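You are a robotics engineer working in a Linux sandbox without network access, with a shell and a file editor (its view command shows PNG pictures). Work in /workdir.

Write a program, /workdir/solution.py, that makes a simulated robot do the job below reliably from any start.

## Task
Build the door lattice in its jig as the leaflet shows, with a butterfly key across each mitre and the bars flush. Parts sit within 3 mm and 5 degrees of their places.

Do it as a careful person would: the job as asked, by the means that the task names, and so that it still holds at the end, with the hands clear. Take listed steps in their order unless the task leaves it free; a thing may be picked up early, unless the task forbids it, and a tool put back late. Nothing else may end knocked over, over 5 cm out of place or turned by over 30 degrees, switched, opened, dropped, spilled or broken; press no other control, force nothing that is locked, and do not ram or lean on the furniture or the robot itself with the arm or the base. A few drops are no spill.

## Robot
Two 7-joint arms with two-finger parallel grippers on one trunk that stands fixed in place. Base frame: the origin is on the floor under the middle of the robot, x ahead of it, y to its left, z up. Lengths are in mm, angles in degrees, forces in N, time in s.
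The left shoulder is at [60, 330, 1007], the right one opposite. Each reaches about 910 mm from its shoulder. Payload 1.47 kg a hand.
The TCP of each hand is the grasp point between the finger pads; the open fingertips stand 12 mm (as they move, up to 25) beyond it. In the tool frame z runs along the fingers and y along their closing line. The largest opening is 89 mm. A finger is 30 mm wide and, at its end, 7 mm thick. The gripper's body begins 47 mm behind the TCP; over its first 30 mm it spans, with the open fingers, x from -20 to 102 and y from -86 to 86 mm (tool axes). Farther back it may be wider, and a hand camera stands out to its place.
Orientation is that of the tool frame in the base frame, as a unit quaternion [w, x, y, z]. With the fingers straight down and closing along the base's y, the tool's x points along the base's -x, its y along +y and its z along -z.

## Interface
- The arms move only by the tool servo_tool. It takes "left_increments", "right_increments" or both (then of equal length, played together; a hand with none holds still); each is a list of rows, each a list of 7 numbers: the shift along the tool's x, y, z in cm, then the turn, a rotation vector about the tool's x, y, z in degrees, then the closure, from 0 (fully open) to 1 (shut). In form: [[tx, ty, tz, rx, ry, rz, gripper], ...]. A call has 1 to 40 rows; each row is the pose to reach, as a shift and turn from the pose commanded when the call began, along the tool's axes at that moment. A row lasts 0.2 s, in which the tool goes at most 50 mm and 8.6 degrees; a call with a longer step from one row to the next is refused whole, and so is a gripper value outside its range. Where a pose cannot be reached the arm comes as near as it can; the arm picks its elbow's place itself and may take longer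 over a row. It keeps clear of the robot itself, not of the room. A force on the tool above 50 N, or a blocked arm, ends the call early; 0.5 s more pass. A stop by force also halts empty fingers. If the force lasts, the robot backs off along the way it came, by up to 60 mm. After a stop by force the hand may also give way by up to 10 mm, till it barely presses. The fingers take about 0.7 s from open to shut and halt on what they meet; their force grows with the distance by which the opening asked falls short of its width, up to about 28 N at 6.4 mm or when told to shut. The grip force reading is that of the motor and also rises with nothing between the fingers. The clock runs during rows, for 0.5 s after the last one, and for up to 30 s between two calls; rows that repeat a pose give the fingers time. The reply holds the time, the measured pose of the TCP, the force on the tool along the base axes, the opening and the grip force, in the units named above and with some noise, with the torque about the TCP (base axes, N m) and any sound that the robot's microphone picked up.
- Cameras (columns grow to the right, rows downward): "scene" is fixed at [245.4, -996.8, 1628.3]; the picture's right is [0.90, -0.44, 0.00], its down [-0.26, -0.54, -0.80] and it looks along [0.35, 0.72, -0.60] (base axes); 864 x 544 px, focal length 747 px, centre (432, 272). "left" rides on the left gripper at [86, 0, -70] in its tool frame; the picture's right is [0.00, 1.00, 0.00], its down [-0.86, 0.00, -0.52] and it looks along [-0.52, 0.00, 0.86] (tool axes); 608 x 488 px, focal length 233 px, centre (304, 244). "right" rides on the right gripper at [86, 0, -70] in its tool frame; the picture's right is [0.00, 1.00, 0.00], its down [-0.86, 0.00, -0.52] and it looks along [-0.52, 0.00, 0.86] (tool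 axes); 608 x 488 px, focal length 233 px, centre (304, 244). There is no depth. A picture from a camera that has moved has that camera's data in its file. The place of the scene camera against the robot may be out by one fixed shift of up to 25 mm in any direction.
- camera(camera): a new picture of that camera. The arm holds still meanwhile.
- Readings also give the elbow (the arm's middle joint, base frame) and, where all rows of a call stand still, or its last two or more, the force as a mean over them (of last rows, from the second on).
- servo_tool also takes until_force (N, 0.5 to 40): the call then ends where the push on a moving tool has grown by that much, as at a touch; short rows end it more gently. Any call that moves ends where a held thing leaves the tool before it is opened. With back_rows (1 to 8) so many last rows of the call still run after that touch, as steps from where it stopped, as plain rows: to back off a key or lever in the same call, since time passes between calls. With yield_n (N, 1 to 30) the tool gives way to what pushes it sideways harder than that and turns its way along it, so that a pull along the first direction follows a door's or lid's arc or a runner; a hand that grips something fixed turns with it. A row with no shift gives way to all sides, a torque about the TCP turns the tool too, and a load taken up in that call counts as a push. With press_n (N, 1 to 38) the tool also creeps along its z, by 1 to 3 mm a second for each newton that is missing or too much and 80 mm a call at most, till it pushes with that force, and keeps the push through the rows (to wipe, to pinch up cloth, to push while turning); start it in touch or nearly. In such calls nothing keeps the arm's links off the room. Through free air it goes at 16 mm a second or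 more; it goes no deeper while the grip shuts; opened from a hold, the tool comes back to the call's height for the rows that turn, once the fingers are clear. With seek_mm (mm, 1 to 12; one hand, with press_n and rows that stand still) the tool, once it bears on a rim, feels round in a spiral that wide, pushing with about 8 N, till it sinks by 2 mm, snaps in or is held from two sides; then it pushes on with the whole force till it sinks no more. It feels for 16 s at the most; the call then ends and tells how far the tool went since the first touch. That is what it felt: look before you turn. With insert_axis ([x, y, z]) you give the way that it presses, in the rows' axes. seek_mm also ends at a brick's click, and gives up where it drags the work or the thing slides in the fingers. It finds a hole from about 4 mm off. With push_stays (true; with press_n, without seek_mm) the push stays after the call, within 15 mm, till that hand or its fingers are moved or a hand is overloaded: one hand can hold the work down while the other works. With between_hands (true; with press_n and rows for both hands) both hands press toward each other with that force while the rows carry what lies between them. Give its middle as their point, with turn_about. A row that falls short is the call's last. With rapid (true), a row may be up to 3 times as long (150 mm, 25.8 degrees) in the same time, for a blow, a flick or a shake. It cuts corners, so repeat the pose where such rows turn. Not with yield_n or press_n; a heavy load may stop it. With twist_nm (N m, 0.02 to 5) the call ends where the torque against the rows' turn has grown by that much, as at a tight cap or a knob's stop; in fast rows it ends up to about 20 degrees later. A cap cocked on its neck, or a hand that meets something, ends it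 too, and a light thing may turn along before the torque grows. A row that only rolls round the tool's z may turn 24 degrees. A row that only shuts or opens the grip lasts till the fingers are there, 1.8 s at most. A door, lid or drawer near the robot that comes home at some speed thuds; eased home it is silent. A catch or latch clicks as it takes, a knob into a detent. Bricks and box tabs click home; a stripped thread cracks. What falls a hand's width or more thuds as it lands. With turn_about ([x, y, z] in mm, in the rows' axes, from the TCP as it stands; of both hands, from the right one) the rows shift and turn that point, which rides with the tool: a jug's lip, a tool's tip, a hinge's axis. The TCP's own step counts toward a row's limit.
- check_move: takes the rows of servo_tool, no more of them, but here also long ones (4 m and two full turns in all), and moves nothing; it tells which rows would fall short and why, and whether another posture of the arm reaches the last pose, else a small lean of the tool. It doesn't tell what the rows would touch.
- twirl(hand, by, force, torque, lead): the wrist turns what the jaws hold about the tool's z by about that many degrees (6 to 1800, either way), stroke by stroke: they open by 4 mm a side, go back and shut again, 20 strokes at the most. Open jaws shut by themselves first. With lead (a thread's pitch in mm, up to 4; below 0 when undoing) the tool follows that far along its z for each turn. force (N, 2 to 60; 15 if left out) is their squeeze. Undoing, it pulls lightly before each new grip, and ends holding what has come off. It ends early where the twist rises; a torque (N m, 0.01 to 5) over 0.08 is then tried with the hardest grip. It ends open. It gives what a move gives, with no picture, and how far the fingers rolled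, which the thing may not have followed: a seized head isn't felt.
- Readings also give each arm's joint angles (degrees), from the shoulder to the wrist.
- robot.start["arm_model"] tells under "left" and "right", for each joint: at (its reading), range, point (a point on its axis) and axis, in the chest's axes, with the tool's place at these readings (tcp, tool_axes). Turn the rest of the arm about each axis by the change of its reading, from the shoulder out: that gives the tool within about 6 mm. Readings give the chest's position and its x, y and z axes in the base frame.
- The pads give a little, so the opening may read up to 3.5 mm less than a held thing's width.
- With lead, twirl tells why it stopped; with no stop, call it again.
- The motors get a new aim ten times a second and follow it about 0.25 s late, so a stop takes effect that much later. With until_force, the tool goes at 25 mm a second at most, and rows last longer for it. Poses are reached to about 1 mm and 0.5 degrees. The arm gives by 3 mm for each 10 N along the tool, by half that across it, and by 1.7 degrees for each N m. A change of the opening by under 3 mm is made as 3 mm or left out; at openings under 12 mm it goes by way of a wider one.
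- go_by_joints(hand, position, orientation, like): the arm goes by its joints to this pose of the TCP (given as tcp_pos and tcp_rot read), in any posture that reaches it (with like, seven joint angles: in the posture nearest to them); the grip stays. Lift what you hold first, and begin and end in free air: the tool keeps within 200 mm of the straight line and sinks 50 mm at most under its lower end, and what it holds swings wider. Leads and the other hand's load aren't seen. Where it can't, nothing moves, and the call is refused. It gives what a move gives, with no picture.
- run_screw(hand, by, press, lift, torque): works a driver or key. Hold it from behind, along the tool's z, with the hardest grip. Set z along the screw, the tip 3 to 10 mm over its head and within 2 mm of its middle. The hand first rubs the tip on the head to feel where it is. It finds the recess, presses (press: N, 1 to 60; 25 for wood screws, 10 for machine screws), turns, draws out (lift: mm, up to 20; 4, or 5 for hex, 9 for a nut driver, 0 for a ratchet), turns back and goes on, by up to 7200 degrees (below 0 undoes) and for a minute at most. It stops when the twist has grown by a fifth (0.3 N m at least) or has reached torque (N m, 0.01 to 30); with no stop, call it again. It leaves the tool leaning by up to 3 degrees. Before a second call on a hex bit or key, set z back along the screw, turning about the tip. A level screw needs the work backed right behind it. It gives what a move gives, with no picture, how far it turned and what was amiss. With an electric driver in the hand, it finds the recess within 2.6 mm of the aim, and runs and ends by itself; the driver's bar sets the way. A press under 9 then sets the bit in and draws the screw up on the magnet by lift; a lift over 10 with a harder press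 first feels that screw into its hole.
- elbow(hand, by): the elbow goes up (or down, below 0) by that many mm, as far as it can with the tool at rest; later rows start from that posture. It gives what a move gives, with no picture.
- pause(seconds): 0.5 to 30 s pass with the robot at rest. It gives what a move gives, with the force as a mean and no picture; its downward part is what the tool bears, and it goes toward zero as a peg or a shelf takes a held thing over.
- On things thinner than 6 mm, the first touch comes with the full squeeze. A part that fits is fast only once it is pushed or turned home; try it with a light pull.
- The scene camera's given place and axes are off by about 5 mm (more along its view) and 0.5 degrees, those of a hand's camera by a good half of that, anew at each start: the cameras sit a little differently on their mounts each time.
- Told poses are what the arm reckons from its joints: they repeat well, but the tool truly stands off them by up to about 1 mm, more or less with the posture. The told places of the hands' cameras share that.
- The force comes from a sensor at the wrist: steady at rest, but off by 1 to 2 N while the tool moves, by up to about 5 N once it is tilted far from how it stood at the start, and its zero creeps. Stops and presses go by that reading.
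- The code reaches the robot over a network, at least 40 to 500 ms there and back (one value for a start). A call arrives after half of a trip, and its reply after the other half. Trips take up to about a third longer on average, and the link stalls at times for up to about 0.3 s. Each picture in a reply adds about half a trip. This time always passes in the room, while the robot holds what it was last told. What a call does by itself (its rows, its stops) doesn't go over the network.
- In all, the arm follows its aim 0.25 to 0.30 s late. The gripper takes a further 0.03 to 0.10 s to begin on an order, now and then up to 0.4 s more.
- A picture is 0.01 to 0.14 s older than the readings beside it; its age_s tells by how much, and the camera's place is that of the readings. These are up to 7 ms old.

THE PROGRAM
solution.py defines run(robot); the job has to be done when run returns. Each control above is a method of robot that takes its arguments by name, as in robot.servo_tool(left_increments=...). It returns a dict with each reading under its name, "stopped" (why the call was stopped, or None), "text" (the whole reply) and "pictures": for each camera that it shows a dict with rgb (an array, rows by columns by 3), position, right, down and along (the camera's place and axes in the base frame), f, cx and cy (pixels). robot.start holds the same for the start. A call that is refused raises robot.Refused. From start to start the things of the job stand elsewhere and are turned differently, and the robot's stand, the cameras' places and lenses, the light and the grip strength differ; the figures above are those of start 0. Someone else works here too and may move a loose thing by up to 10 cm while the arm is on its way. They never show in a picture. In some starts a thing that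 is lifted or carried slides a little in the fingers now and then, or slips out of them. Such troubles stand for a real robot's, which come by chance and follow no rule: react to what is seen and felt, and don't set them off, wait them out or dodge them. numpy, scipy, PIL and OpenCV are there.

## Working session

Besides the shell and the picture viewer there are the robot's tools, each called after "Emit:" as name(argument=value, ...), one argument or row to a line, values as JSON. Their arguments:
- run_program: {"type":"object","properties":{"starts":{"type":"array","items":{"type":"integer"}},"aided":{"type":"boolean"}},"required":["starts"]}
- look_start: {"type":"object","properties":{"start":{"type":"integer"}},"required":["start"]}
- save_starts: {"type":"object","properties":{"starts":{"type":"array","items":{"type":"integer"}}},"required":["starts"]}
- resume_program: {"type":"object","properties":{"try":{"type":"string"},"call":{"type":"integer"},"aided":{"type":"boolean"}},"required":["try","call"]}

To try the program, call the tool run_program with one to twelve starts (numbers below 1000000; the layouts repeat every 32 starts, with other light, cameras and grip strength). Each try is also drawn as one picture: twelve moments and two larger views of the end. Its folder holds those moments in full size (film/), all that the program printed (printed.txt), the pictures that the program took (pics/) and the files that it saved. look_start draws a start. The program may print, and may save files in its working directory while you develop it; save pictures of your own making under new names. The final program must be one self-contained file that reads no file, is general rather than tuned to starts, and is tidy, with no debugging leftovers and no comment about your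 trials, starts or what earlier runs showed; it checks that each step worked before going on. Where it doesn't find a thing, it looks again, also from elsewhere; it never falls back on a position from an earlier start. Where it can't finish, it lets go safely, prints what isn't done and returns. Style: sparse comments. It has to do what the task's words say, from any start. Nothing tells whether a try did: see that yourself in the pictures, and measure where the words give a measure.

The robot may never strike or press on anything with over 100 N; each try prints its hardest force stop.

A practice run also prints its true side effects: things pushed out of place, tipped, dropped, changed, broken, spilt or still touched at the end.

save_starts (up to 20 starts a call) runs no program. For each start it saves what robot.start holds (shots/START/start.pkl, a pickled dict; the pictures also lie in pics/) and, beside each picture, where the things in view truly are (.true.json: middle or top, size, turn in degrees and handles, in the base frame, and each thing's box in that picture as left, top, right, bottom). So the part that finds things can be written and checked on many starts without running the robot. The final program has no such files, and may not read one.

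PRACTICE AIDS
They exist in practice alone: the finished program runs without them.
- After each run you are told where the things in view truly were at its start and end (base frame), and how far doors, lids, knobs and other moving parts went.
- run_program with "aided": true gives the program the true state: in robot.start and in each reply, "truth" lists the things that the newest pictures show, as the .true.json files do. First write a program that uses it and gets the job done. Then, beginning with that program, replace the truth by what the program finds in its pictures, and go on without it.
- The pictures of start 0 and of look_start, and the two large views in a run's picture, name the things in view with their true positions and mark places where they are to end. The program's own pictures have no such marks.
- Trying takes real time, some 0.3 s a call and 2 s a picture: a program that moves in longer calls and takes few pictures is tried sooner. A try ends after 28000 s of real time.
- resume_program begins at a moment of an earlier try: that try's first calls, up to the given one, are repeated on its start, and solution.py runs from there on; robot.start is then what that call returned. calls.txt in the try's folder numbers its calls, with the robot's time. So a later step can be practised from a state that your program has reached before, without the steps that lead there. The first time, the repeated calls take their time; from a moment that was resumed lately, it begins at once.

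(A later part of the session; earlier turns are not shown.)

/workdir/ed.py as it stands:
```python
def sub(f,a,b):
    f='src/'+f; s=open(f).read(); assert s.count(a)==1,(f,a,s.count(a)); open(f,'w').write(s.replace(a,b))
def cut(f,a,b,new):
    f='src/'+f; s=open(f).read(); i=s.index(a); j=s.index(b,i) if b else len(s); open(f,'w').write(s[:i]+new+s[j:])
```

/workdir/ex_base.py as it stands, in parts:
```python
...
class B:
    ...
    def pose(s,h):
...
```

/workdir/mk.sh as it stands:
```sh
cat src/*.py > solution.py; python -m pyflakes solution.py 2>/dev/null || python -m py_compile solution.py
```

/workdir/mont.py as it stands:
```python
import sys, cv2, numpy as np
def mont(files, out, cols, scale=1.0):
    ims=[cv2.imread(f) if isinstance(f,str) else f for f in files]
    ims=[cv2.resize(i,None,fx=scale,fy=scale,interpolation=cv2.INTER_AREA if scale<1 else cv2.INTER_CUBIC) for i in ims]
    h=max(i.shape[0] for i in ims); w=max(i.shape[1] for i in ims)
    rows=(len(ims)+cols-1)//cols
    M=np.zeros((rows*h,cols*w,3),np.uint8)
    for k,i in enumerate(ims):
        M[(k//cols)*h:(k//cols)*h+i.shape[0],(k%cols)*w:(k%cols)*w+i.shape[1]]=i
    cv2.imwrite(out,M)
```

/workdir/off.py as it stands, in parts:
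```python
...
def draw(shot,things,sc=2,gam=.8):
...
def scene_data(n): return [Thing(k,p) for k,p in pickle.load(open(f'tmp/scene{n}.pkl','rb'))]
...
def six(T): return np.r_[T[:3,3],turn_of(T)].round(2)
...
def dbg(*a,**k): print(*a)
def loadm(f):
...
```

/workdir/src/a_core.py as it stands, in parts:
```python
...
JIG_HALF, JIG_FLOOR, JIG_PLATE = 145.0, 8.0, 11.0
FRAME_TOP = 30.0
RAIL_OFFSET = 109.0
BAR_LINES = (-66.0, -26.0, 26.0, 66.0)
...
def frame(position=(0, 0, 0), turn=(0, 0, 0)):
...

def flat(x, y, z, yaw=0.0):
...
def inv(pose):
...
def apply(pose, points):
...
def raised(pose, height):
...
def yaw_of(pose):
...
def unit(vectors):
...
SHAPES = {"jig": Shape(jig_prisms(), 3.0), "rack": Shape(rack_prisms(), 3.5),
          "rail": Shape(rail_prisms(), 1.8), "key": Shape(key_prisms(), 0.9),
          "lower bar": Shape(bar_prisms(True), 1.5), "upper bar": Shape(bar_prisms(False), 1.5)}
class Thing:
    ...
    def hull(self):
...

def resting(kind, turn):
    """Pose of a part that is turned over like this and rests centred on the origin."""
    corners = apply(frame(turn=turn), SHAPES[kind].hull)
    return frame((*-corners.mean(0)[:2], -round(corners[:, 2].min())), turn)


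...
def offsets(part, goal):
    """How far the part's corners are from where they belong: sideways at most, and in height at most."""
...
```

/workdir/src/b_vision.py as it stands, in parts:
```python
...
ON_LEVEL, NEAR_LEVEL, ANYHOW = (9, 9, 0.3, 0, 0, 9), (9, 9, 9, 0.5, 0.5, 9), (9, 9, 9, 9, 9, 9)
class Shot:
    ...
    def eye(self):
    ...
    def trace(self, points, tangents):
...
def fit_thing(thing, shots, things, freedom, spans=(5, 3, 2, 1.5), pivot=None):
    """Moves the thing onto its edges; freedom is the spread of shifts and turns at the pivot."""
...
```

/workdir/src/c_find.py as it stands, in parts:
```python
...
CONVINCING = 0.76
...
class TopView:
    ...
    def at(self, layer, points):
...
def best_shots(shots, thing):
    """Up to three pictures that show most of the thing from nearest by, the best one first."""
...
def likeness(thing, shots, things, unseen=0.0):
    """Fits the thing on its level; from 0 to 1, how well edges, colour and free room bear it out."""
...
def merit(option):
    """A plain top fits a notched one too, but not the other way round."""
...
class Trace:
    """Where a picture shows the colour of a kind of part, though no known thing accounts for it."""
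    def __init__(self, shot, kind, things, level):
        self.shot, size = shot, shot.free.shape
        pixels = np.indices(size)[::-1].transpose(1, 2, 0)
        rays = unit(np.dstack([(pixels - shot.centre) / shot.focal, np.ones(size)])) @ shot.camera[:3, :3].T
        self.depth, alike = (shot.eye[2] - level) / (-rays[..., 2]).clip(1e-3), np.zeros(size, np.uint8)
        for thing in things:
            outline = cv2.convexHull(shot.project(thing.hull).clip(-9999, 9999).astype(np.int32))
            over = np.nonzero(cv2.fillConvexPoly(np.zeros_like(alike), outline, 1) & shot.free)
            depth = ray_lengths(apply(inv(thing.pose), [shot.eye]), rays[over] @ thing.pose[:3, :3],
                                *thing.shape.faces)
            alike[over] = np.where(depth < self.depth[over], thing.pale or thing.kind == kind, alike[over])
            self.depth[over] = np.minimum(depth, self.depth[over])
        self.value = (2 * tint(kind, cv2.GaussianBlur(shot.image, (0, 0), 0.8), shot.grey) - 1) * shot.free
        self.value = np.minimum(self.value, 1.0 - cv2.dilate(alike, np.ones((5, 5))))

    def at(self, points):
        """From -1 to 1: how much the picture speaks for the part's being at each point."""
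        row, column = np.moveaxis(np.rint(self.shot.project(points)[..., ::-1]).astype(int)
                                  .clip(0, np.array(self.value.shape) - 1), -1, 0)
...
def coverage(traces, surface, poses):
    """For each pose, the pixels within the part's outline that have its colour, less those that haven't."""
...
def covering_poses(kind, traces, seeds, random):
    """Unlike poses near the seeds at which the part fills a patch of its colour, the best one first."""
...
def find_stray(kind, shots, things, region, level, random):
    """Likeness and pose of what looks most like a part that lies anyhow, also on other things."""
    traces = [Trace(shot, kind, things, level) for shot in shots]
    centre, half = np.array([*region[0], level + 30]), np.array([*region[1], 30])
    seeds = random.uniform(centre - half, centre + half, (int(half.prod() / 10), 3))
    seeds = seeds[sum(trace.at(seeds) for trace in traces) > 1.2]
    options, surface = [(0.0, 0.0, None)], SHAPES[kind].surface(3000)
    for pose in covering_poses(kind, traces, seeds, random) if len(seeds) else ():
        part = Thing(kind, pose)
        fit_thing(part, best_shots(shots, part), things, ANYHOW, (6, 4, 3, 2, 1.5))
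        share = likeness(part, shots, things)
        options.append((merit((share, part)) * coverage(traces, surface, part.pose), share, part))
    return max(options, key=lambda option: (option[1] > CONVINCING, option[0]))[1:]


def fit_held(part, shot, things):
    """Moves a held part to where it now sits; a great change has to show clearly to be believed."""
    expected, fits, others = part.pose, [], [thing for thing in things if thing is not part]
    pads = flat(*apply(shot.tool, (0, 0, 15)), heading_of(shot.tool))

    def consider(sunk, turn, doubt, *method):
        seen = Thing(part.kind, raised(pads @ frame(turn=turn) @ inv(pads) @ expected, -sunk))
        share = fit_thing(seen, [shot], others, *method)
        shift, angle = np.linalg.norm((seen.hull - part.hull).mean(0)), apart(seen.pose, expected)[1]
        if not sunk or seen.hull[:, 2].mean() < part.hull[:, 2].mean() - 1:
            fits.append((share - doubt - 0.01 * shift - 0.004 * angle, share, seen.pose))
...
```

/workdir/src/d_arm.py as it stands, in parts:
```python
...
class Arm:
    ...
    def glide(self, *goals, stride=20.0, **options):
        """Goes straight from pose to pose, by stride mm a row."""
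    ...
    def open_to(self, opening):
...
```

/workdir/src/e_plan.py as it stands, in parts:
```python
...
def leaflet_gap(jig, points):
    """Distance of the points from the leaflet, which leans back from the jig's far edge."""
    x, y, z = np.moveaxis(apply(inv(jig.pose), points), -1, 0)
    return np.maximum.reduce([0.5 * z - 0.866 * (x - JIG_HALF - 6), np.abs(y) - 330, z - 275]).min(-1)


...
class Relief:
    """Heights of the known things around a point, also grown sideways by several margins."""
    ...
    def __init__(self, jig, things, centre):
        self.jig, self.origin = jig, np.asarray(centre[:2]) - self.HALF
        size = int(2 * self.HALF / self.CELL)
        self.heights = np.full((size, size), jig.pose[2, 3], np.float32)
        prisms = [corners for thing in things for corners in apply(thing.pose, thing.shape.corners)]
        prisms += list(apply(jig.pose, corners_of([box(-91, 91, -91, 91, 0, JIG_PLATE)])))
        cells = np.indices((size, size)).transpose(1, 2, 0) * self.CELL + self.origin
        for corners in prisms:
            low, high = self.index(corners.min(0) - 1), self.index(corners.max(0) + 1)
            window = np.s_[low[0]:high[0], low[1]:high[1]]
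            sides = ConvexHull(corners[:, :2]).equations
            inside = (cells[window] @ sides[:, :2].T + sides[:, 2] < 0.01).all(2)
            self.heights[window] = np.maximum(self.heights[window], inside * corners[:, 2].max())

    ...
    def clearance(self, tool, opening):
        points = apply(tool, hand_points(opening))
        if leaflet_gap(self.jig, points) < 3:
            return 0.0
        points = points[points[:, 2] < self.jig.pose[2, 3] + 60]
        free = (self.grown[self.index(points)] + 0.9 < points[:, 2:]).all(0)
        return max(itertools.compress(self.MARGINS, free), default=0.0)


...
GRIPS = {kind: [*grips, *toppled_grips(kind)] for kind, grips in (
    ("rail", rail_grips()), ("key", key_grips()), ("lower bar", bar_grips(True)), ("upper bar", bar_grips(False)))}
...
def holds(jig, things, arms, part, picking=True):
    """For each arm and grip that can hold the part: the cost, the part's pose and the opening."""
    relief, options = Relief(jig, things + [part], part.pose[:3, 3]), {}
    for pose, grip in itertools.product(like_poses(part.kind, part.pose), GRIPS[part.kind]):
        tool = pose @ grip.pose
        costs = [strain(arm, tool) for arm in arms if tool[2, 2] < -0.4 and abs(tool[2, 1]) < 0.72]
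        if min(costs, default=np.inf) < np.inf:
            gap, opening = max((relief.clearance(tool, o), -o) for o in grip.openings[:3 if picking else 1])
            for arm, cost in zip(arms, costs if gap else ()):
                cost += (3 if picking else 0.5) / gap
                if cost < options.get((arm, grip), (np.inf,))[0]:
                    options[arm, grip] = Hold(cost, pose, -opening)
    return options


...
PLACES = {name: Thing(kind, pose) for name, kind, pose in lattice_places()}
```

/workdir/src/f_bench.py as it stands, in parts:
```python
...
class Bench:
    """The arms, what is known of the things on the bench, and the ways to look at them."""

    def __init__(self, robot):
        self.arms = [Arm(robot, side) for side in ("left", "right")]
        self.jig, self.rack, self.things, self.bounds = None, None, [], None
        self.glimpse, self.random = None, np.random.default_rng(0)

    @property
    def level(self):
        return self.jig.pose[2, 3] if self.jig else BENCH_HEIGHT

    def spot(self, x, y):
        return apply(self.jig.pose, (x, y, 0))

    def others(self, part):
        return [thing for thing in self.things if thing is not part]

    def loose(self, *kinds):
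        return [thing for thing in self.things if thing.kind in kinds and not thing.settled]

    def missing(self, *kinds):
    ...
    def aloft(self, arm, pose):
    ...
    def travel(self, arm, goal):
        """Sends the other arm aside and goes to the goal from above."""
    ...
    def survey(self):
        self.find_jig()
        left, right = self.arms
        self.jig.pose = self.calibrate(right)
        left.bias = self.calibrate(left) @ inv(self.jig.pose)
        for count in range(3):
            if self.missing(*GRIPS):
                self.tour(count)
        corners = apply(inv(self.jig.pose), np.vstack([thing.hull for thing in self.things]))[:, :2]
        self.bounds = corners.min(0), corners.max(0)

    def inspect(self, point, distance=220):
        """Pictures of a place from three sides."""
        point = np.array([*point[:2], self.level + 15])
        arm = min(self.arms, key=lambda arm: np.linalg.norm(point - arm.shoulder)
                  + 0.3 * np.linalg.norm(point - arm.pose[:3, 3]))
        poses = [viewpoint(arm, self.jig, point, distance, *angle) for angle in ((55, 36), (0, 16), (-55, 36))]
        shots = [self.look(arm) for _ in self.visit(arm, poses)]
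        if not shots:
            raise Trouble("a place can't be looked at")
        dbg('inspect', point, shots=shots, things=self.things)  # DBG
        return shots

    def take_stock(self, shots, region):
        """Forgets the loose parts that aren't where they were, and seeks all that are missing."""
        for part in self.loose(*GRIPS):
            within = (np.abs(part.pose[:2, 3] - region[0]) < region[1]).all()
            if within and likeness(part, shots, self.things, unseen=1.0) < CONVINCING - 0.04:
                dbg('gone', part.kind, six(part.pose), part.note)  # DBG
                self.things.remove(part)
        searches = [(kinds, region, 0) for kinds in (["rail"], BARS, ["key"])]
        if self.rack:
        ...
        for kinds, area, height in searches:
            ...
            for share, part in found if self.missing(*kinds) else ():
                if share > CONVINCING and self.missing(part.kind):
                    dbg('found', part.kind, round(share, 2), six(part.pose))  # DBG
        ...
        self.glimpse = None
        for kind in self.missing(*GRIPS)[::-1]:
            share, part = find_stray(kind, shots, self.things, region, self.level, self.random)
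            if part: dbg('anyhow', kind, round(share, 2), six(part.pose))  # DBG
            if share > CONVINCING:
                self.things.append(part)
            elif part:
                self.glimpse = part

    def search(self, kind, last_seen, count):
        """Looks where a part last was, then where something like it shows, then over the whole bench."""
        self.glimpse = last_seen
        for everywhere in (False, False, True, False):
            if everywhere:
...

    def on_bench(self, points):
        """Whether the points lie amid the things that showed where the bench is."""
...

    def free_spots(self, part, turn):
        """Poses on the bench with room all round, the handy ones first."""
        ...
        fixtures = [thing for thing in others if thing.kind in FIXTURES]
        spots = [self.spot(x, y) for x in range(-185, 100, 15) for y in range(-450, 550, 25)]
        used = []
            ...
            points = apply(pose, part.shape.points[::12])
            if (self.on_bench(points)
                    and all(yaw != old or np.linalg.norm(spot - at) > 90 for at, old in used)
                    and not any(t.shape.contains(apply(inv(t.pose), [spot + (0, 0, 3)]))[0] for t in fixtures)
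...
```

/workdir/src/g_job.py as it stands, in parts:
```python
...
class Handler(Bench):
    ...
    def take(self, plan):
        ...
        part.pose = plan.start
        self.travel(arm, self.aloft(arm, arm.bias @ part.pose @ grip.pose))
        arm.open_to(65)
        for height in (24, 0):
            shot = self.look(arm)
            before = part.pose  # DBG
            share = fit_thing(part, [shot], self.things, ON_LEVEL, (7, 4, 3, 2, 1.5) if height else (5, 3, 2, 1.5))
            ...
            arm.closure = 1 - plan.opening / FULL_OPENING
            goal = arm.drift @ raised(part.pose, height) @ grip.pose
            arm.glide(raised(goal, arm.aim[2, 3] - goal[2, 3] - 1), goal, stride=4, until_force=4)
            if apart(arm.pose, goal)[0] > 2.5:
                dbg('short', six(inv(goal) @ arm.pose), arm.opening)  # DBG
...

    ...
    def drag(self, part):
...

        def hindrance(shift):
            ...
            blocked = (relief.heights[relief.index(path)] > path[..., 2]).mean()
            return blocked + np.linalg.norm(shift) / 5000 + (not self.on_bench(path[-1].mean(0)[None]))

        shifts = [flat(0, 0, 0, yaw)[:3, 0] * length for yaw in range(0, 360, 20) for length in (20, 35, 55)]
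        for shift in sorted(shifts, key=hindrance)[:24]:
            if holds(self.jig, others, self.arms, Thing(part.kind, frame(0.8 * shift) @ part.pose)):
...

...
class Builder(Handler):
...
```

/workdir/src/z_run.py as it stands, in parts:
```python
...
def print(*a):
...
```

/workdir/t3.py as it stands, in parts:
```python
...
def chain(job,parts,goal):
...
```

```bash
cd /workdir && awk '$1>=330 && $1<=470' runs/023_start29/log.txt | grep -vE "shot$|seen|caught|open" | cut -c1-190 | head -60; echo ...; awk '$1>=815 && $1<=1000' runs/023_start29/log.txt | grep -vE "shot$|caught|open" | cut -c1-220 | head -50
```

```text
331 inspect [721.57 129.49 755.37]
331 FINAL near rail 0.83 [ 0.3  -0.35]
331 FINAL right rail 0.93 [ 0.17 -0.19]
331 FINAL far rail 0.84 [0.67 0.21]
331 FINAL left rail 0.75 [0.74 0.28]
331 FINAL far left key 0.99 [ 0.44 -0.03]
331 FINAL far right key 0.97 [ 0.22 -0.09]
331 == key left (array([ 0. , -7. ,  9.5]), 90, 10, 27.7, array([0., 0., 0.])) 40.7 3.5 [368.76 390.35 740.38   0.    -0.   -72.56] [ 612.84  238.76  762.37   -0.     -0.   -135.14] None
335 TROUBLE the key isn't where it was
344 inspect [368.08 393.42 755.37]
344 anyhow key 0.54 [330.45 389.06 888.75 -86.55  98.17 -32.96]
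348 inspect [330.45 389.06 755.37]
348 anyhow key 0.48 [286.02 443.16 885.72 -46.63 -52.62  31.17]
376 tour
376 found key 0.8 [989.26  28.02 740.38   0.    -0.    68.67]
376 == key left (array([ 0. , -7. ,  9.5]), 90, 20, 27.7, array([0., 0., 0.])) 40.7 4.4 [582.46 -44.44 740.38   0.     0.   150.59] [ 612.84  238.76  762.37   -0.     -0.   -135.14] None
392 held 0.67 slip [-0.23  0.6  -2.04  2.09 -0.63  0.3 ] w 27.9
392   WIDE 0.84 [-0.23  0.6  -2.04  2.09 -0.63  0.3 ]
394 held 1.0 slip [ 0.3   0.21 -0.   -0.    0.   -0.14] w 27.9
396 held 0.98 slip [-0.02 -0.24  0.    0.   -0.   -0.72] w 27.9
400   insert 21.58 [-0.14  0.33 21.58  0.12 -0.1   0.15] [0.4 0.  2.2]
402 held 1.0 slip [-0.07 -1.17  0.   -0.   -0.   -0.07] w 27.9
406   insert 21.28 [ 1.    0.47 21.28 -0.04 -0.29  0.04] [ 0.4 -0.4  1.8]
408 held 0.95 slip [ 0.06 -0.21  0.    0.   -0.   -0.1 ] w 27.9
412   insert 13.0 [-0.2  -0.34 13.   -0.2  -0.21 -0.13] [ 0.3 -0.2  1.9]
414 held 0.95 slip [-0.16  0.09  0.    0.   -0.    0.12] w 27.9
418   insert 12.93 [ 0.55 -0.55 12.94  0.3   0.39 -0.08] [0.4 0.2 2.5]
420 held 0.93 slip [ 0.15 -0.1  -0.   -0.    0.   -0.17] w 27.9
424   insert 13.03 [-0.25  1.05 13.02  0.19  0.09 -0.19] [ 0.2 -0.1  2. ]
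424 TROUBLE the key didn't go in
428 held 1.0 slip [-0.7  -0.18  0.    0.   -0.    0.12] w 27.9
444 inspect [536.27   4.95 755.37]
444 found key 1.0 [535.2    3.46 740.37   0.    -0.     0.3 ]
444 == key left (array([ 0. , -7. ,  9.5]), 90, 30, 27.7, array([0., 0., 0.])) 40.7 3.9 [ 535.2     3.46  740.37    0.      0.   -179.7 ] [ 612.84  238.76  762.37   -0.     -0.   -135.14] No
453 held 0.98 slip [-0.78  0.51  0.    0.    0.   -0.38] w 27.9
454 INJECT key
458 TROUBLE the key slipped out of the fingers
...
823 inspect [731.23 -21.43 755.37]
823 anyhow upper bar 1.0 [ 741.12  -38.83  745.31    1.49 -132.71 -119.94]
834 inspect [721.57 129.49 755.37]
834 FINAL near rail 0.95 [1.27 0.01]
834 FINAL right rail 0.91 [0.43 0.07]
834 FINAL far rail 0.93 [0.6  0.05]
834 FINAL left rail 0.99 [ 0.38 -0.02]
834 FINAL far left key 1.0 [ 0.6  -0.09]
834 FINAL far right key 0.97 [0.56 0.07]
834 FINAL near left key 0.94 [ 0.47 -0.22]
834 FINAL near right key 0.97 [0.85 0.15]
834 FINAL lower bar 1 1.0 [ 1.08 -0.05]
834 FINAL lower bar 2 1.0 [ 1.34 -0.28]
834 FINAL lower bar 3 1.0 [1.03 0.  ]
834 FINAL lower bar 4 1.0 [0.99 0.19]
834 FINAL upper bar 1 0.99 [0.74 0.22]
834 == upper bar right (array([52.5,  0. ,  6.8]), 180, 30, 8, array([0., 0., 0.])) 21 4.5 [ 745.65 -191.06  745.22   -0.     -0.    179.86] [721.64 155.49 752.37   0.     0.   179.86] None
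838 seen 1.0 [-0.04  0.33 -0.1  -0.   -0.    0.05] drift [0.75 0.61 0.17] 64.9
840 seen 1.0 [ 0.06 -0.04 -0.11 -0.    0.   -0.05] drift [0.71 0.23 0.  ] 20.9
844 held 1.0 slip [ 0.58 -0.01  0.   -0.    0.    0.11] w 7.9
847 held 0.89 slip [ 0.45 -0.01  0.   -0.    0.    0.01] w 7.9
849 held 1.0 slip [-0.48  0.01 -0.   -0.    0.    0.01] w 7.9
853   insert -0.15 [-0.04 -0.12 -0.27 -0.42 -0.14 -0.06] [-1.  -2.   4.3]
858 measured 0.99
858 OFFSETS 0.7 0.19 [ 0.39  0.45 -0.14  0.49 -0.17 -0.07]
858 ##### upper bar 3
858 == upper bar right (array([53.3,  0. ,  1.8]), 180, 20, np.float64(17.799999999999997), array([90.,  0.,  0.])) 30.799999999999997 8.4 [ 735.73  -77.66  754.83    4.76 -125.56 -124.35] [520.     0.   880.    46.72 -4
861 seen 1.0 [-0.06 -0.28  0.06  0.    0.01 -0.  ] drift [ 0.4   0.54 -0.11] 65.1
863 seen 1.0 [-0.18 -0.41  0.01 -0.   -0.01  0.  ] drift [ 0.4   0.48 -0.18] 31.2
867 held 0.99 slip [ 0.25 -0.   -0.04 -0.   -0.02 -0.  ] w 18.0
878 offered 0.92 [-0.62 -0.16 -0.35  0.    0.03 -0.15]
880 passed 7.9 [0.6 0.8 1.5]
888 refused it found no way there; nothing moved [500.99  28.24 881.55]
890 refused it found no way there; nothing moved [506.69  16.67 873.92]
896 held 1.0 slip [-0.02 -0.   -0.    0.   -0.   -0.21] w 7.9
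899 == upper bar left (array([-12. ,   0. ,   6.8]), 0, 20, 8, array([0., 0., 0.])) 21 1.8 [536.02 -95.05 740.37  -0.    -0.   -90.  ] [721.51 103.49 752.37   0.     0.    -0.14] None
902 seen 1.0 [ 0.13  0.54 -0.02 -0.    0.    0.07] drift [ 0.75 -0.14 -0.08] 65.1
904 seen 1.0 [-0.09  0.14  0.    0.    0.    0.02] drift [ 0.86 -0.22 -0.15] 21.1
908 held 1.0 slip [ 0.2   0.18  0.   -0.    0.   -0.17] w 7.9
911 held 1.0 slip [-0.28  0.12  0.    0.    0.    0.03] w 7.9
913 held 1.0 slip [ 0.02  0.01 -0.    0.    0.    0.02] w 7.9
915   insert 0.18 [ 0.12  0.11  0.19 -0.01 -0.1  -0.01] [-0.4  0.   0.8]
920 measured 1.0
920 OFFSETS 0.63 0.01 [ 0.51 -0.22 -0.23 -0.07 -0.14  0.08]
920 ##### upper bar 4
928 drag [-51.68 -18.81   0.  ]
930 TROUBLE the upper bar had to be dragged clear
943 inspect [689.43 -57.64 755.37]
943 anyhow upper bar 1.0 [ 737.96  -40.32  744.41    1.35 -125.89 -127.17]
943 TROUBLE the upper bar lies so that it can't be taken
```

```bash
cd /workdir && cat > tmp/e.py <<'EOF'
from ed import *
sub('a_core.py','''FRAME_TOP = 30.0
''','''WORK_AREA = np.array([(-225.0, -620.0), (185.0, 560.0)])  # from the jig's middle; the leaflet is behind it
FRAME_TOP = 30.0
''')
sub('a_core.py','''    @property
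    def plain(self):''','''    @property
    def askew(self):
        return self.pose[2, :3] @ self.up < np.cos(np.radians(5))

    @property
    def plain(self):''')
sub('a_core.py','''def resting(kind, turn):''','''def in_work_area(jig, points, margin=0.0):
    points = apply(inv(jig.pose), points)[..., :2]
    return ((points > WORK_AREA[0] + margin) & (points < WORK_AREA[1] - margin)).all(-1)


def resting(kind, turn):''')
sub('c_find.py','''        self.value = np.minimum(self.value, 1.0 - cv2.dilate(alike, np.ones((5, 5))))
''','''        self.value = np.minimum(self.value, 1.0 - cv2.dilate(alike, np.ones((5, 5))))
        for jig in (thing for thing in things if thing.kind == "jig"):
            reach = (shot.eye[2] - level - 20) / (-rays[..., 2:]).clip(1e-3)
            self.value = np.minimum(self.value, in_work_area(jig, shot.eye + reach * rays, -10))
''')
sub('c_find.py','''        share = likeness(part, shots, things)
        options.append((merit''','''        share = likeness(part, shots, things) * (part.hull[:, 2].min() < level + 50)
        options.append((merit''')
sub('e_plan.py','np.abs(y) - 330','np.abs(y) - 360')
sub('e_plan.py','''        self.jig, self.origin = jig, np.asarray(centre[:2]) - self.HALF
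''','''        self.jig, self.origin = jig, centre[:2] - self.HALF
        # The leaflet stands no nearer than a part that has fallen at its foot.
        self.leaflet_margin = min(3, leaflet_gap(jig, [centre]) - 12)
''')
sub('e_plan.py','leaflet_gap(self.jig, points) < 3:','leaflet_gap(self.jig, points) < self.leaflet_margin:')
sub('e_plan.py','Relief(jig, things + [part], part.pose[:3, 3]), {}','Relief(jig, things if part.askew else things + [part], part.hull.mean(0)), {}')
sub('f_bench.py','self.jig, self.rack, self.things, self.bounds = None, None, [], None','self.jig, self.rack, self.things = None, None, []')
cut('f_bench.py','''        corners = apply(inv(self.jig.pose), np.vstack''','''
    def inspect(''','')
cut('f_bench.py','    def on_bench(self, points):','    def free_spots(','')
sub('f_bench.py','if (self.on_bench(points)\n','if (in_work_area(self.jig, points, 20).all()\n')
sub('f_bench.py','''                if share > CONVINCING and self.missing(part.kind):''','''                if share > CONVINCING and self.missing(part.kind) and in_work_area(self.jig, part.pose[:3, 3]):''')
cut('f_bench.py','''        for kind in self.missing(*GRIPS)[::-1]:''','''    def search(''','''        for kind in self.missing(*GRIPS)[::-1]:
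            while self.missing(kind):
                share, part = find_stray(kind, shots, self.things, region, self.level, self.random)
                if part: dbg('anyhow', kind, round(share, 2), six(part.pose))  # DBG
                if not share or not in_work_area(self.jig, part.pose[:3, 3], -10):
                    break
                if share < CONVINCING:
                    self.glimpse = part
                    break
                self.things.append(part)

''')
sub('g_job.py','(not self.on_bench(path[-1].mean(0)[None]))','(not in_work_area(self.jig, path[-1].mean(0), 30))')
sub('g_job.py','''        shifts = [flat(0, 0, 0, yaw)[:3, 0] * length for yaw in range(0, 360, 20) for length in (20, 35, 55)]
''','''        shifts = [flat(0, 0, 0, yaw_of(part.pose) + yaw)[:3, 0] * length
                  for yaw in range(0, 360, 15) for length in (20, 40, 70, 120)]
''')
sub('g_job.py','key=hindrance)[:24]','key=hindrance)[:32]')
sub('g_job.py','''        self.travel(arm, self.aloft(arm, arm.bias @ part.pose @ grip.pose))
        arm.open_to(65)
''','''        self.travel(arm, self.aloft(arm, arm.bias @ part.pose @ grip.pose))
        arm.open_to(65)
        closing = (part.pose @ grip.pose)[:3, 1]
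        along_pads = unit((0, 0, 1) - closing[2] * closing)
''')
sub('g_job.py','''            goal = arm.drift @ raised(part.pose, height) @ grip.pose
            arm.glide(raised(goal, arm.aim[2, 3] - goal[2, 3] - 1), goal, stride=4, until_force=4)
''','''            goal = arm.drift @ frame(height * along_pads) @ part.pose @ grip.pose
            arm.glide(frame((arm.aim[2, 3] - goal[2, 3] - 1) * along_pads) @ goal, goal, stride=4, until_force=4)
''')
EOF
PYTHONPATH=. python tmp/e.py; sed -i '/job.bounds/d' t3.py; sh mk.sh; cat t9.py t12.py; OMP_NUM_THREADS=1 python - <<'EOF'
from off import *
lo=[];
for n in range(32):
    T=scene_data(n); c=np.array([apply(inv(T[0].pose),t.pose[:3,3])[:2] for t in T]); lo.append(np.r_[c.min(0),c.max(0)])
print(np.sort(np.array(lo),0)[[0,1,-2,-1]])
EOF
```

```text
from off import *
import off
if not os.environ.get('V'): off.dbg=lambda *a,**k:None
ims=[]
for a in sys.argv[1:]:
    r,n,c,kind=a.split(':'); kind={'k':'key','r':'rail','l':'lower bar','u':'upper bar'}[kind]
    S,T=loadm(f'runs/{r}_start{n}/m{int(c):04d}.pkl')
    t0=time.time()
    for p in [t for t in T if not t.settled and t.kind==kind]:
        if likeness(p,S,T,1.0)<.72 or abs(p.pose[2,2])<.995: T.remove(p)
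    t=find_stray(kind,S,T,(T[0].pose[:2,3],(260,560)),T[0].pose[2,3],np.random.default_rng(int(os.environ.get('S',0))))
    print(a,sum(t.kind==kind for t in T),t and (t.hull.mean(0).round(),t.pose[2,:3],t.note),round(time.time()-t0,1))
    if t is None: ims.append(cv2.resize(draw(S[len(S)//2],T,1),(470,470))); continue
    for s in best_shots(S,t)[:1]:
        u=s.project(t.hull); c0=u.mean(0); h=max(np.ptp(u,axis=0).max()*.6,50); sc=470/(2*h)
        im=draw(s,T+[t],sc); x,y=((c0-h)*sc).astype(int).clip(0); im=im[y:y+470,x:x+470]; ims.append(cv2.copyMakeBorder(im,0,470-im.shape[0],0,470-im.shape[1],0))
mont(ims,'tmp/a.png',4)
from t3 import *
n=int(sys.argv[1]); job=setup(n); rng=np.random.default_rng(n)
for i,(name,p) in enumerate(PLACES.items()):
    goal=job.jig.pose@p.pose; part=job.loose(p.kind)[0]
    turn=[(90,0,0),(-90,0,0),(0,90,0) if p.kind=='key' else (180,0,0),(90,0,0)][i%4]
    pose=flat(*job.spot(*rng.uniform((-170,-150),(90,150))),rng.uniform(0,360))@resting(p.kind,turn)
    r=Relief(job.jig,job.others(part),pose[:3,3]); part.pose=raised(pose,r.heights[r.index(apply(pose,part.shape.points))].max()-job.level)
    t=time.time(); print(name,turn,six(inv(job.jig.pose)@part.pose)[:3].round(),chain(job,[part],goal),f'{time.time()-t:.0f}s',flush=True)
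    part.pose,part.settled=goal,True
[[-205.59 -478.52   24.92  396.27]
 [-204.67 -477.98   25.29  409.55]
 [-171.25 -416.25  157.93  481.6 ]
 [-158.38 -416.22  164.67  482.27]]
```

```bash
cd /workdir && cat > tmp/e.py <<'EOF'
from ed import *
sub('a_core.py','(185.0, 560.0)','(185.0, 620.0)')
sub('f_bench.py','''                if share > CONVINCING and self.missing(part.kind) and in_work_area(self.jig, part.pose[:3, 3]):''','''                plausible = part.kind == "rail" or in_work_area(self.jig, part.pose[:3, 3])
                if share > CONVINCING and plausible and self.missing(part.kind):''')
sub('f_bench.py','for y in range(-450, 550, 25)]','for y in range(-450, 451, 25)]')
EOF
PYTHONPATH=. python tmp/e.py; sh mk.sh; sed -i 's/    t=find_stray/    _,t=find_stray/' t9.py; sed -i 's/if likeness(p,S,T,1.0)<.72 or/if not in_work_area(T[0],p.pose[:3,3]) or likeness(p,S,T,1.0)<.72 or/' t9.py; for n in 1 3 5 6 9 16 29; do awk -v n=$n '/inspect/{c=$1} /anyhow/{s=($3=="key"||$3=="rail")?$4:$5; if(s<0.76 && c==$1 && last) print "023:" n ":" $1 ":" substr($3,1,1); last=0} /TROUBLE/{last=/slipped/}' runs/023_start$n/log.txt; done | tr '\n' ' '
```

```text
023:1:246:r 023:3:241:k 023:3:338:k 023:16:358:k 
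```

```bash
cd /workdir && grep -A3 -m3 "INJECT key" runs/023_start29/log.txt | cut -c1-120; OMP_NUM_THREADS=1 python t9.py 023:1:246:r 023:3:241:k 023:3:338:k 023:16:358:k 023:29:331:k 023:3:309:k 023:3:418:k 023:3:281:k
```

```text
300 INJECT key
304 TROUBLE the key slipped out of the fingers
318 inspect [612.54 239.12 755.37]
318 found key 0.94 [368.76 390.35 740.38  -0.    -0.   107.44]
--
454 INJECT key
458 TROUBLE the key slipped out of the fingers
473 inspect [612.34 239.57 755.37]
473 anyhow key 1.0 [ 613.84  238.69  762.56    1.96   -1.92 -135.19]
023:1:246:r 3 (array([670., 121., 773.]), array([-0.08, -0.38,  0.92]), array([0.99, 0.79, 0.73])) 10.3
023:3:241:k 3 (array([831., 132., 755.]), array([0.83, 0.01, 0.56]), array([0.97, 1.  , 1.  ])) 7.1
023:3:338:k 2 (array([831., 132., 755.]), array([0.83, 0.01, 0.56]), array([0.95, 1.  , 1.  ])) 6.8
023:16:358:k 3 (array([487.,  17., 744.]), array([-0.11, -0.77,  0.63]), array([0.61, 0.31, 0.13])) 7.9
023:29:331:k 3 (array([619., 240., 779.]), array([0.  , 0.01, 1.  ]), array([1., 1., 1.])) 7.1
023:3:309:k 3 (array([830., 131., 756.]), array([ 0.8 , -0.02,  0.6 ]), array([1.  , 0.89])) 7.5
023:3:418:k 2 (array([831., 132., 755.]), array([0.83, 0.01, 0.55]), array([0.93, 1.  , 1.  ])) 7.0
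023:3:281:k 3 (array([831., 131., 755.]), array([0.83, 0.02, 0.56]), array([0.96, 1.  , 1.  ])) 24.4
```

View /workdir/tmp/a.png

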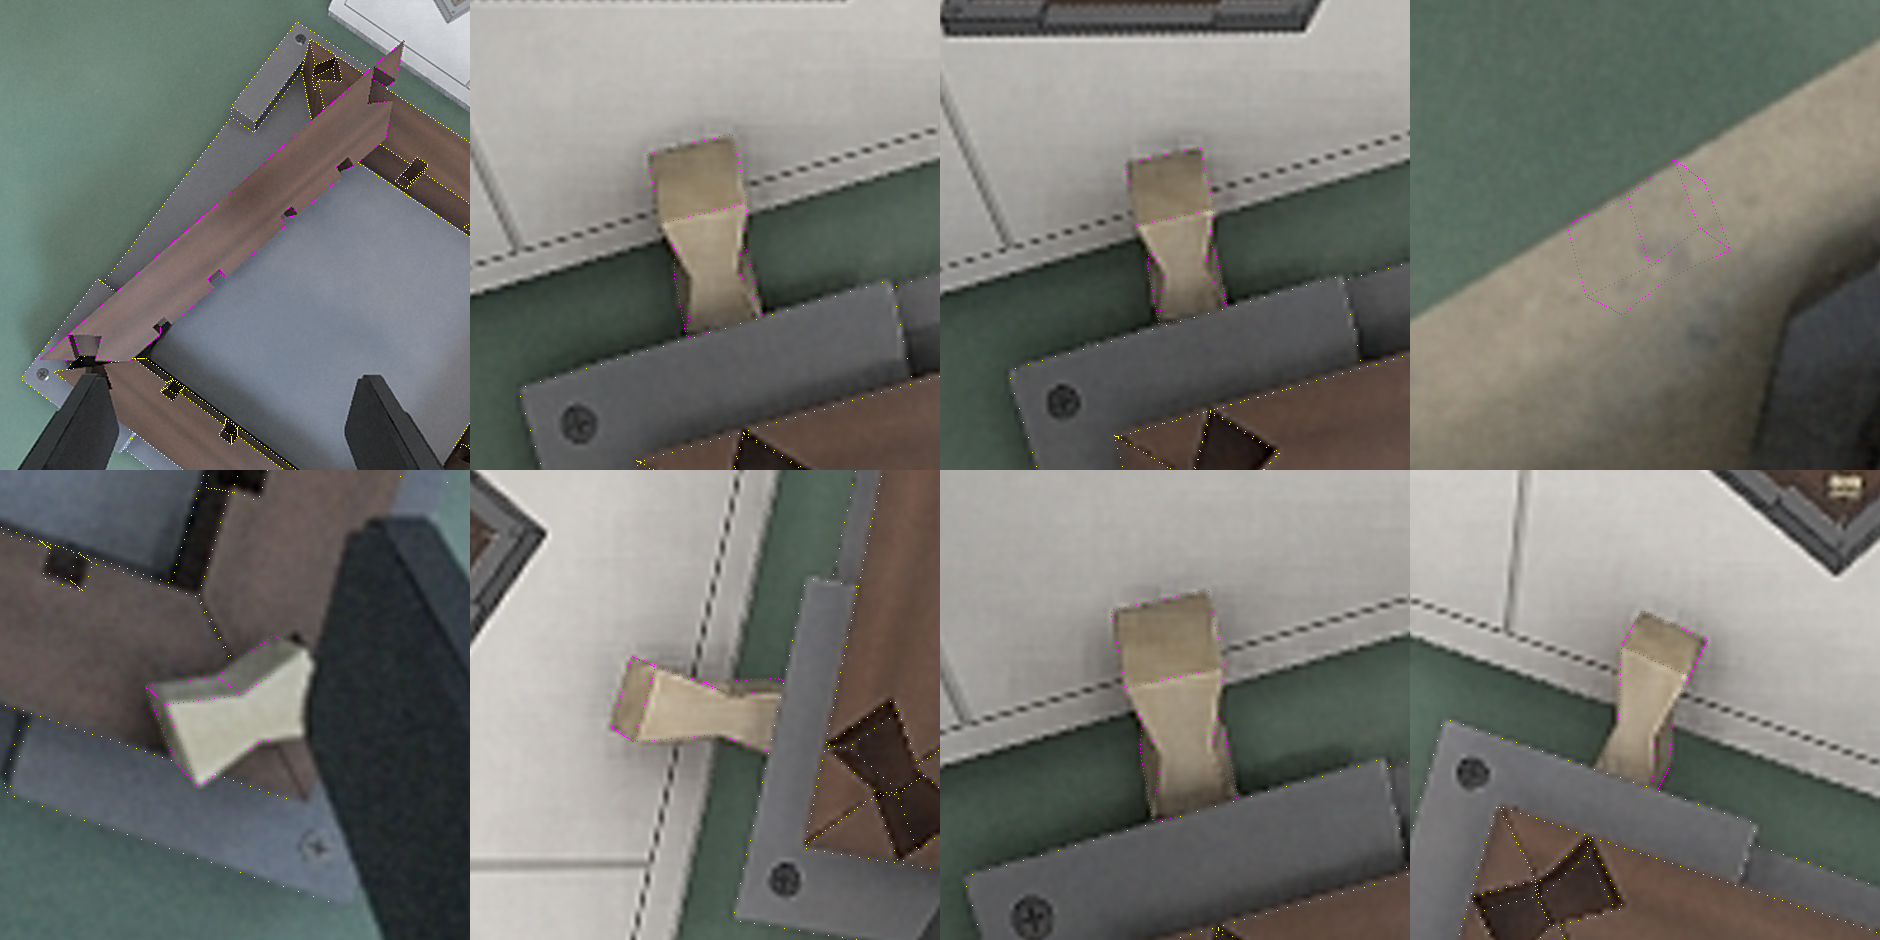

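```bash
cd /workdir && sed -i 's/shot.eye + reach \* rays, -10))/shot.eye + reach * rays))/' src/c_find.py && sed -i 's/part.pose\[:3, 3\], -10):/part.hull.mean(0)):/' src/f_bench.py && cat > t16.py <<'EOF'
from t3 import *
import off
off.dbg=lambda *a,**k:None
for a in sys.argv[1:]:
    r,n,c,kind=a.split(':'); kind={'k':'key','r':'rail','l':'lower bar','u':'upper bar'}[kind]
    S,T=loadm(f'runs/{r}_start{n}/m{int(c):04d}.pkl')
    for p in [t for t in T if not t.settled and t.kind==kind]:
        if not in_work_area(T[0],p.pose[:3,3]) or likeness(p,S,T,1.0)<.72 or abs(p.pose[2,2])<.995: T.remove(p)
    sh,t=find_stray(kind,S,T,(T[0].pose[:2,3],(260,560)),T[0].pose[2,3],np.random.default_rng(0))
    job=Builder(FakeRobot); job.things=T+[t]; job.jig,job.rack=T[:2]
    name=[k for k,p in PLACES.items() if p.kind==kind and not any(q.settled and q.kind==kind and offsets(q,job.jig.pose@p.pose)[0]<4 for q in T)][0]
    print(a,round(sh,2),six(inv(job.jig.pose)@t.pose),len(job.holds(t,t.pose)),name,chain(job,[t],job.jig.pose@PLACES[name].pose),flush=True)
EOF
for n in 5 9; do grep -B2 -m1 "can't be taken" runs/023_start$n/log.txt | cut -c1-120; grep "anyhow rail" runs/023_start$n/log.txt | head -4; done; OMP_NUM_THREADS=1 python t16.py 023:1:246:r 023:3:241:k 023:29:331:k
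```

```text
178 FINAL near rail 0.83 [0.51 0.18]
178 FINAL right rail 0.85 [0.39 0.35]
178 TROUBLE the rail lies so that it can't be taken
164 anyhow rail 0.87 [ 730.63  -13.83  774.59 -115.75  115.93  -21.39]
191 anyhow rail 1.0 [738.5  -13.63 754.   -16.57 -16.54  88.79]
217 anyhow rail 0.86 [ 730.71  -13.79  774.6  -115.69  115.82  -21.54]
244 anyhow rail 0.99 [738.52 -13.62 753.94 -16.51 -16.47  88.81]
157 FINAL near rail 0.99 [0.57 0.28]
157 OFFSETS 12.83 13.13 [  3.99 -10.59   6.46 -24.39  -0.04   0.08]
157 TROUBLE the rail lies so that it can't be taken
142 anyhow rail 0.93 [625.03 -40.   754.08 -24.39  -0.04   0.04]
171 anyhow rail 0.89 [625.02 -39.79 754.12 -23.99   0.09   0.07]
201 anyhow rail 0.93 [625.06 -40.05 754.01 -24.56  -0.02   0.04]
231 anyhow rail 0.92 [625.06 -39.98 753.99 -24.39   0.01   0.04]
023:1:246:r 0.92 [  1.09  95.28  23.68 -10.34 -31.47 164.35] 106 left rail L32/20:1
023:3:241:k 0.99 [167.52 101.6   10.89  -0.87 -55.93  -3.17] 6 far left key L16/30:14
023:29:331:k 0.99 [-102.8   109.89   47.39   60.21 -167.99   -0.06] 80 near left key L28/20:3
```

```bash
cd /workdir && cat > t17.py <<'EOF'
from off import *
for a in sys.argv[1:]:
    r,n,c,kind=a.split(':'); kind={'k':'key','r':'rail','l':'lower bar','u':'upper bar'}[kind]
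    S,T=loadm(f'runs/{r}_start{n}/m{int(c):04d}.pkl'); level=T[0].pose[2,3]; random=np.random.default_rng(0)
    traces=[Trace(s,kind,T,level) for s in S]
    centre, half = np.array([*T[0].pose[:2,3], level + 30]), np.array([260,400, 30])
    seeds = random.uniform(centre - half, centre + half, (int(half.prod() / 10), 3))
    seeds = seeds[sum(trace.at(seeds) for trace in traces) > 1.2]
    surface=SHAPES[kind].surface(3000); ims=[]; R=[]
    for pose in covering_poses(kind,traces,seeds,random):
        part=Thing(kind,pose); fit_thing(part,best_shots(S,part),T,ANYHOW,(6,4,3,2,1.5)); sh=likeness(part,S,T)
        print(a,round(sh,2),part.note,round(coverage(traces,surface,part.pose)),part.hull.mean(0).round(),part.pose[2,:3],pose[2,:3],part.plain); R.append((sh,part))
    part=max(R,key=lambda o:o[0])[1]
    mont([draw(s,T+[part],1.05) for s in S],'tmp/a.png',3)
EOF
OMP_NUM_THREADS=1 python t17.py 023:5:164:r;  OMP_NUM_THREADS=1 python t16.py 023:5:191:r 023:9:142:r
```

```text
023:5:164:r 0.52 [0.36 0.56 0.51] 16596 [736. -20. 770.] [ 0.05 -0.5   0.87] [ 0.07 -0.61  0.79] False
023:5:164:r 0.75 [0.84 0.64 0.51] 18300 [734. -15. 767.] [-0.03 -0.35 -0.94] [-0.07 -0.61 -0.79] True
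023:5:164:r 0.54 [0.58 0.39 0.52] 13636 [729. -13. 773.] [-0.1   0.08  0.99] [-0.12  0.18  0.98] False
023:5:164:r 0.6 [0.5  0.42 0.68] 14567 [729. -11. 768.] [ 0.1   0.07 -0.99] [ 0.12  0.18 -0.98] True
023:5:164:r 0.44 [0.2  0.29 0.54] 17536 [735.  -5. 764.] [-0.    0.36 -0.93] [-0.02  0.42 -0.91] True
023:5:164:r 0.22 [0.17 0.29 0.  ] 16115 [735.   1. 764.] [-0.    0.36  0.93] [0.02 0.42 0.91] False
023:5:164:r 0.0 [0.03 0.33 0.46] 16661 [733. -14. 765.] [ 0.01  0.31 -0.95] [ 0.    0.36 -0.93] True
023:5:164:r 0.49 [0.61 0.27 0.27] 14108 [731. -24. 767.] [-0.    0.15  0.99] [-0.    0.36  0.93] False
023:5:164:r 0.37 [0.41 0.31 0.26] 17451 [732. -18. 769.] [0.08 0.71 0.7 ] [0.07 0.64 0.77] False
023:5:164:r 0.0 [0.37 0.33 0.18] 17537 [732. -18. 769.] [-0.1   0.72 -0.69] [-0.07  0.64 -0.77] False
023:5:164:r 0.4 [0.38 0.39 0.41] 14923 [732. -26. 770.] [ 0.01 -0.75 -0.66] [-0.02 -0.71 -0.7 ] False
023:5:164:r 0.39 [0.42 0.36 0.34] 14918 [732. -27. 772.] [-0.02 -0.71  0.7 ] [ 0.02 -0.71  0.7 ] False
023:5:191:r 1.0 [117.6    6.89  14.11 -16.56 -16.54  88.84] 165 far rail R32/20:5
023:9:142:r 0.93 [   3.99 -119.59   14.46  -24.38   -0.04    0.08] 90 right rail R32/20:2
```

View /workdir/tmp/a.png

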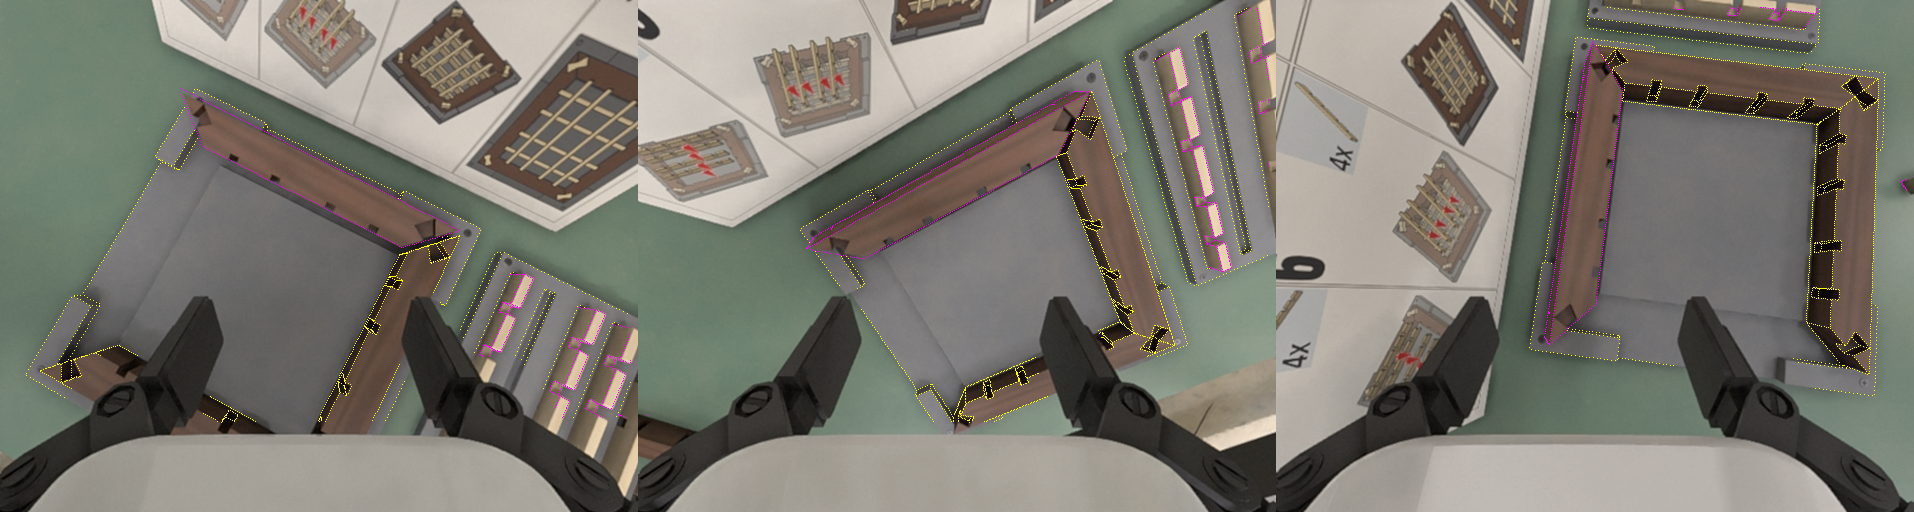

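```bash
cd /workdir && cat > tmp/e.py <<'EOF'
from ed import *
cut('c_find.py','''    options, surface = [(0.0, 0.0, None)]''','''

def fit_held''','''    if not len(seeds):
        return 0.0, None
    options, surface = [], SHAPES[kind].surface(3000)
    poses = covering_poses(kind, traces, seeds, random)
    for _ in range(2):
        for pose in poses:
            part = Thing(kind, pose)
            fit_thing(part, best_shots(shots, part), things, ANYHOW, (6, 4, 3, 2, 1.5))
            share = likeness(part, shots, things) * (part.hull[:, 2].min() < level + 50)
            options.append((merit((share, part)) * coverage(traces, surface, part.pose), share, part))
        options.sort(key=lambda option: (option[1] > CONVINCING, option[0]), reverse=True)
        poses = [part.pose @ resting(kind, (0, pitch, 0)) for _, _, part in options[:3] for pitch in (0, 180)]
    return options[0][1:]
''')
EOF
PYTHONPATH=. python tmp/e.py; OMP_NUM_THREADS=1 python t9.py 023:5:164:r 023:5:217:r 023:1:246:r 023:9:142:r 023:29:943:u; sh mk.sh
```

```text
023:5:164:r 3 (array([735., -14., 764.]), array([-0.  , -0.36,  0.93]), array([1.  , 0.98, 1.  ])) 10.8
023:5:217:r 3 (array([735., -14., 764.]), array([-0.  , -0.36,  0.93]), array([1.  , 0.99, 0.9 ])) 8.8
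023:1:246:r 3 (array([670., 121., 773.]), array([-0.08, -0.38,  0.92]), array([0.99, 0.79, 0.73])) 12.5
023:9:142:r 3 (array([625., -35., 764.]), array([ 0.  , -0.41,  0.91]), array([0.91, 0.98, 0.75])) 10.0
023:29:943:u 3 (array([738., -31., 745.]), array([0.  , 1.  , 0.01]), array([1.  , 1.  , 0.98])) 8.8
```

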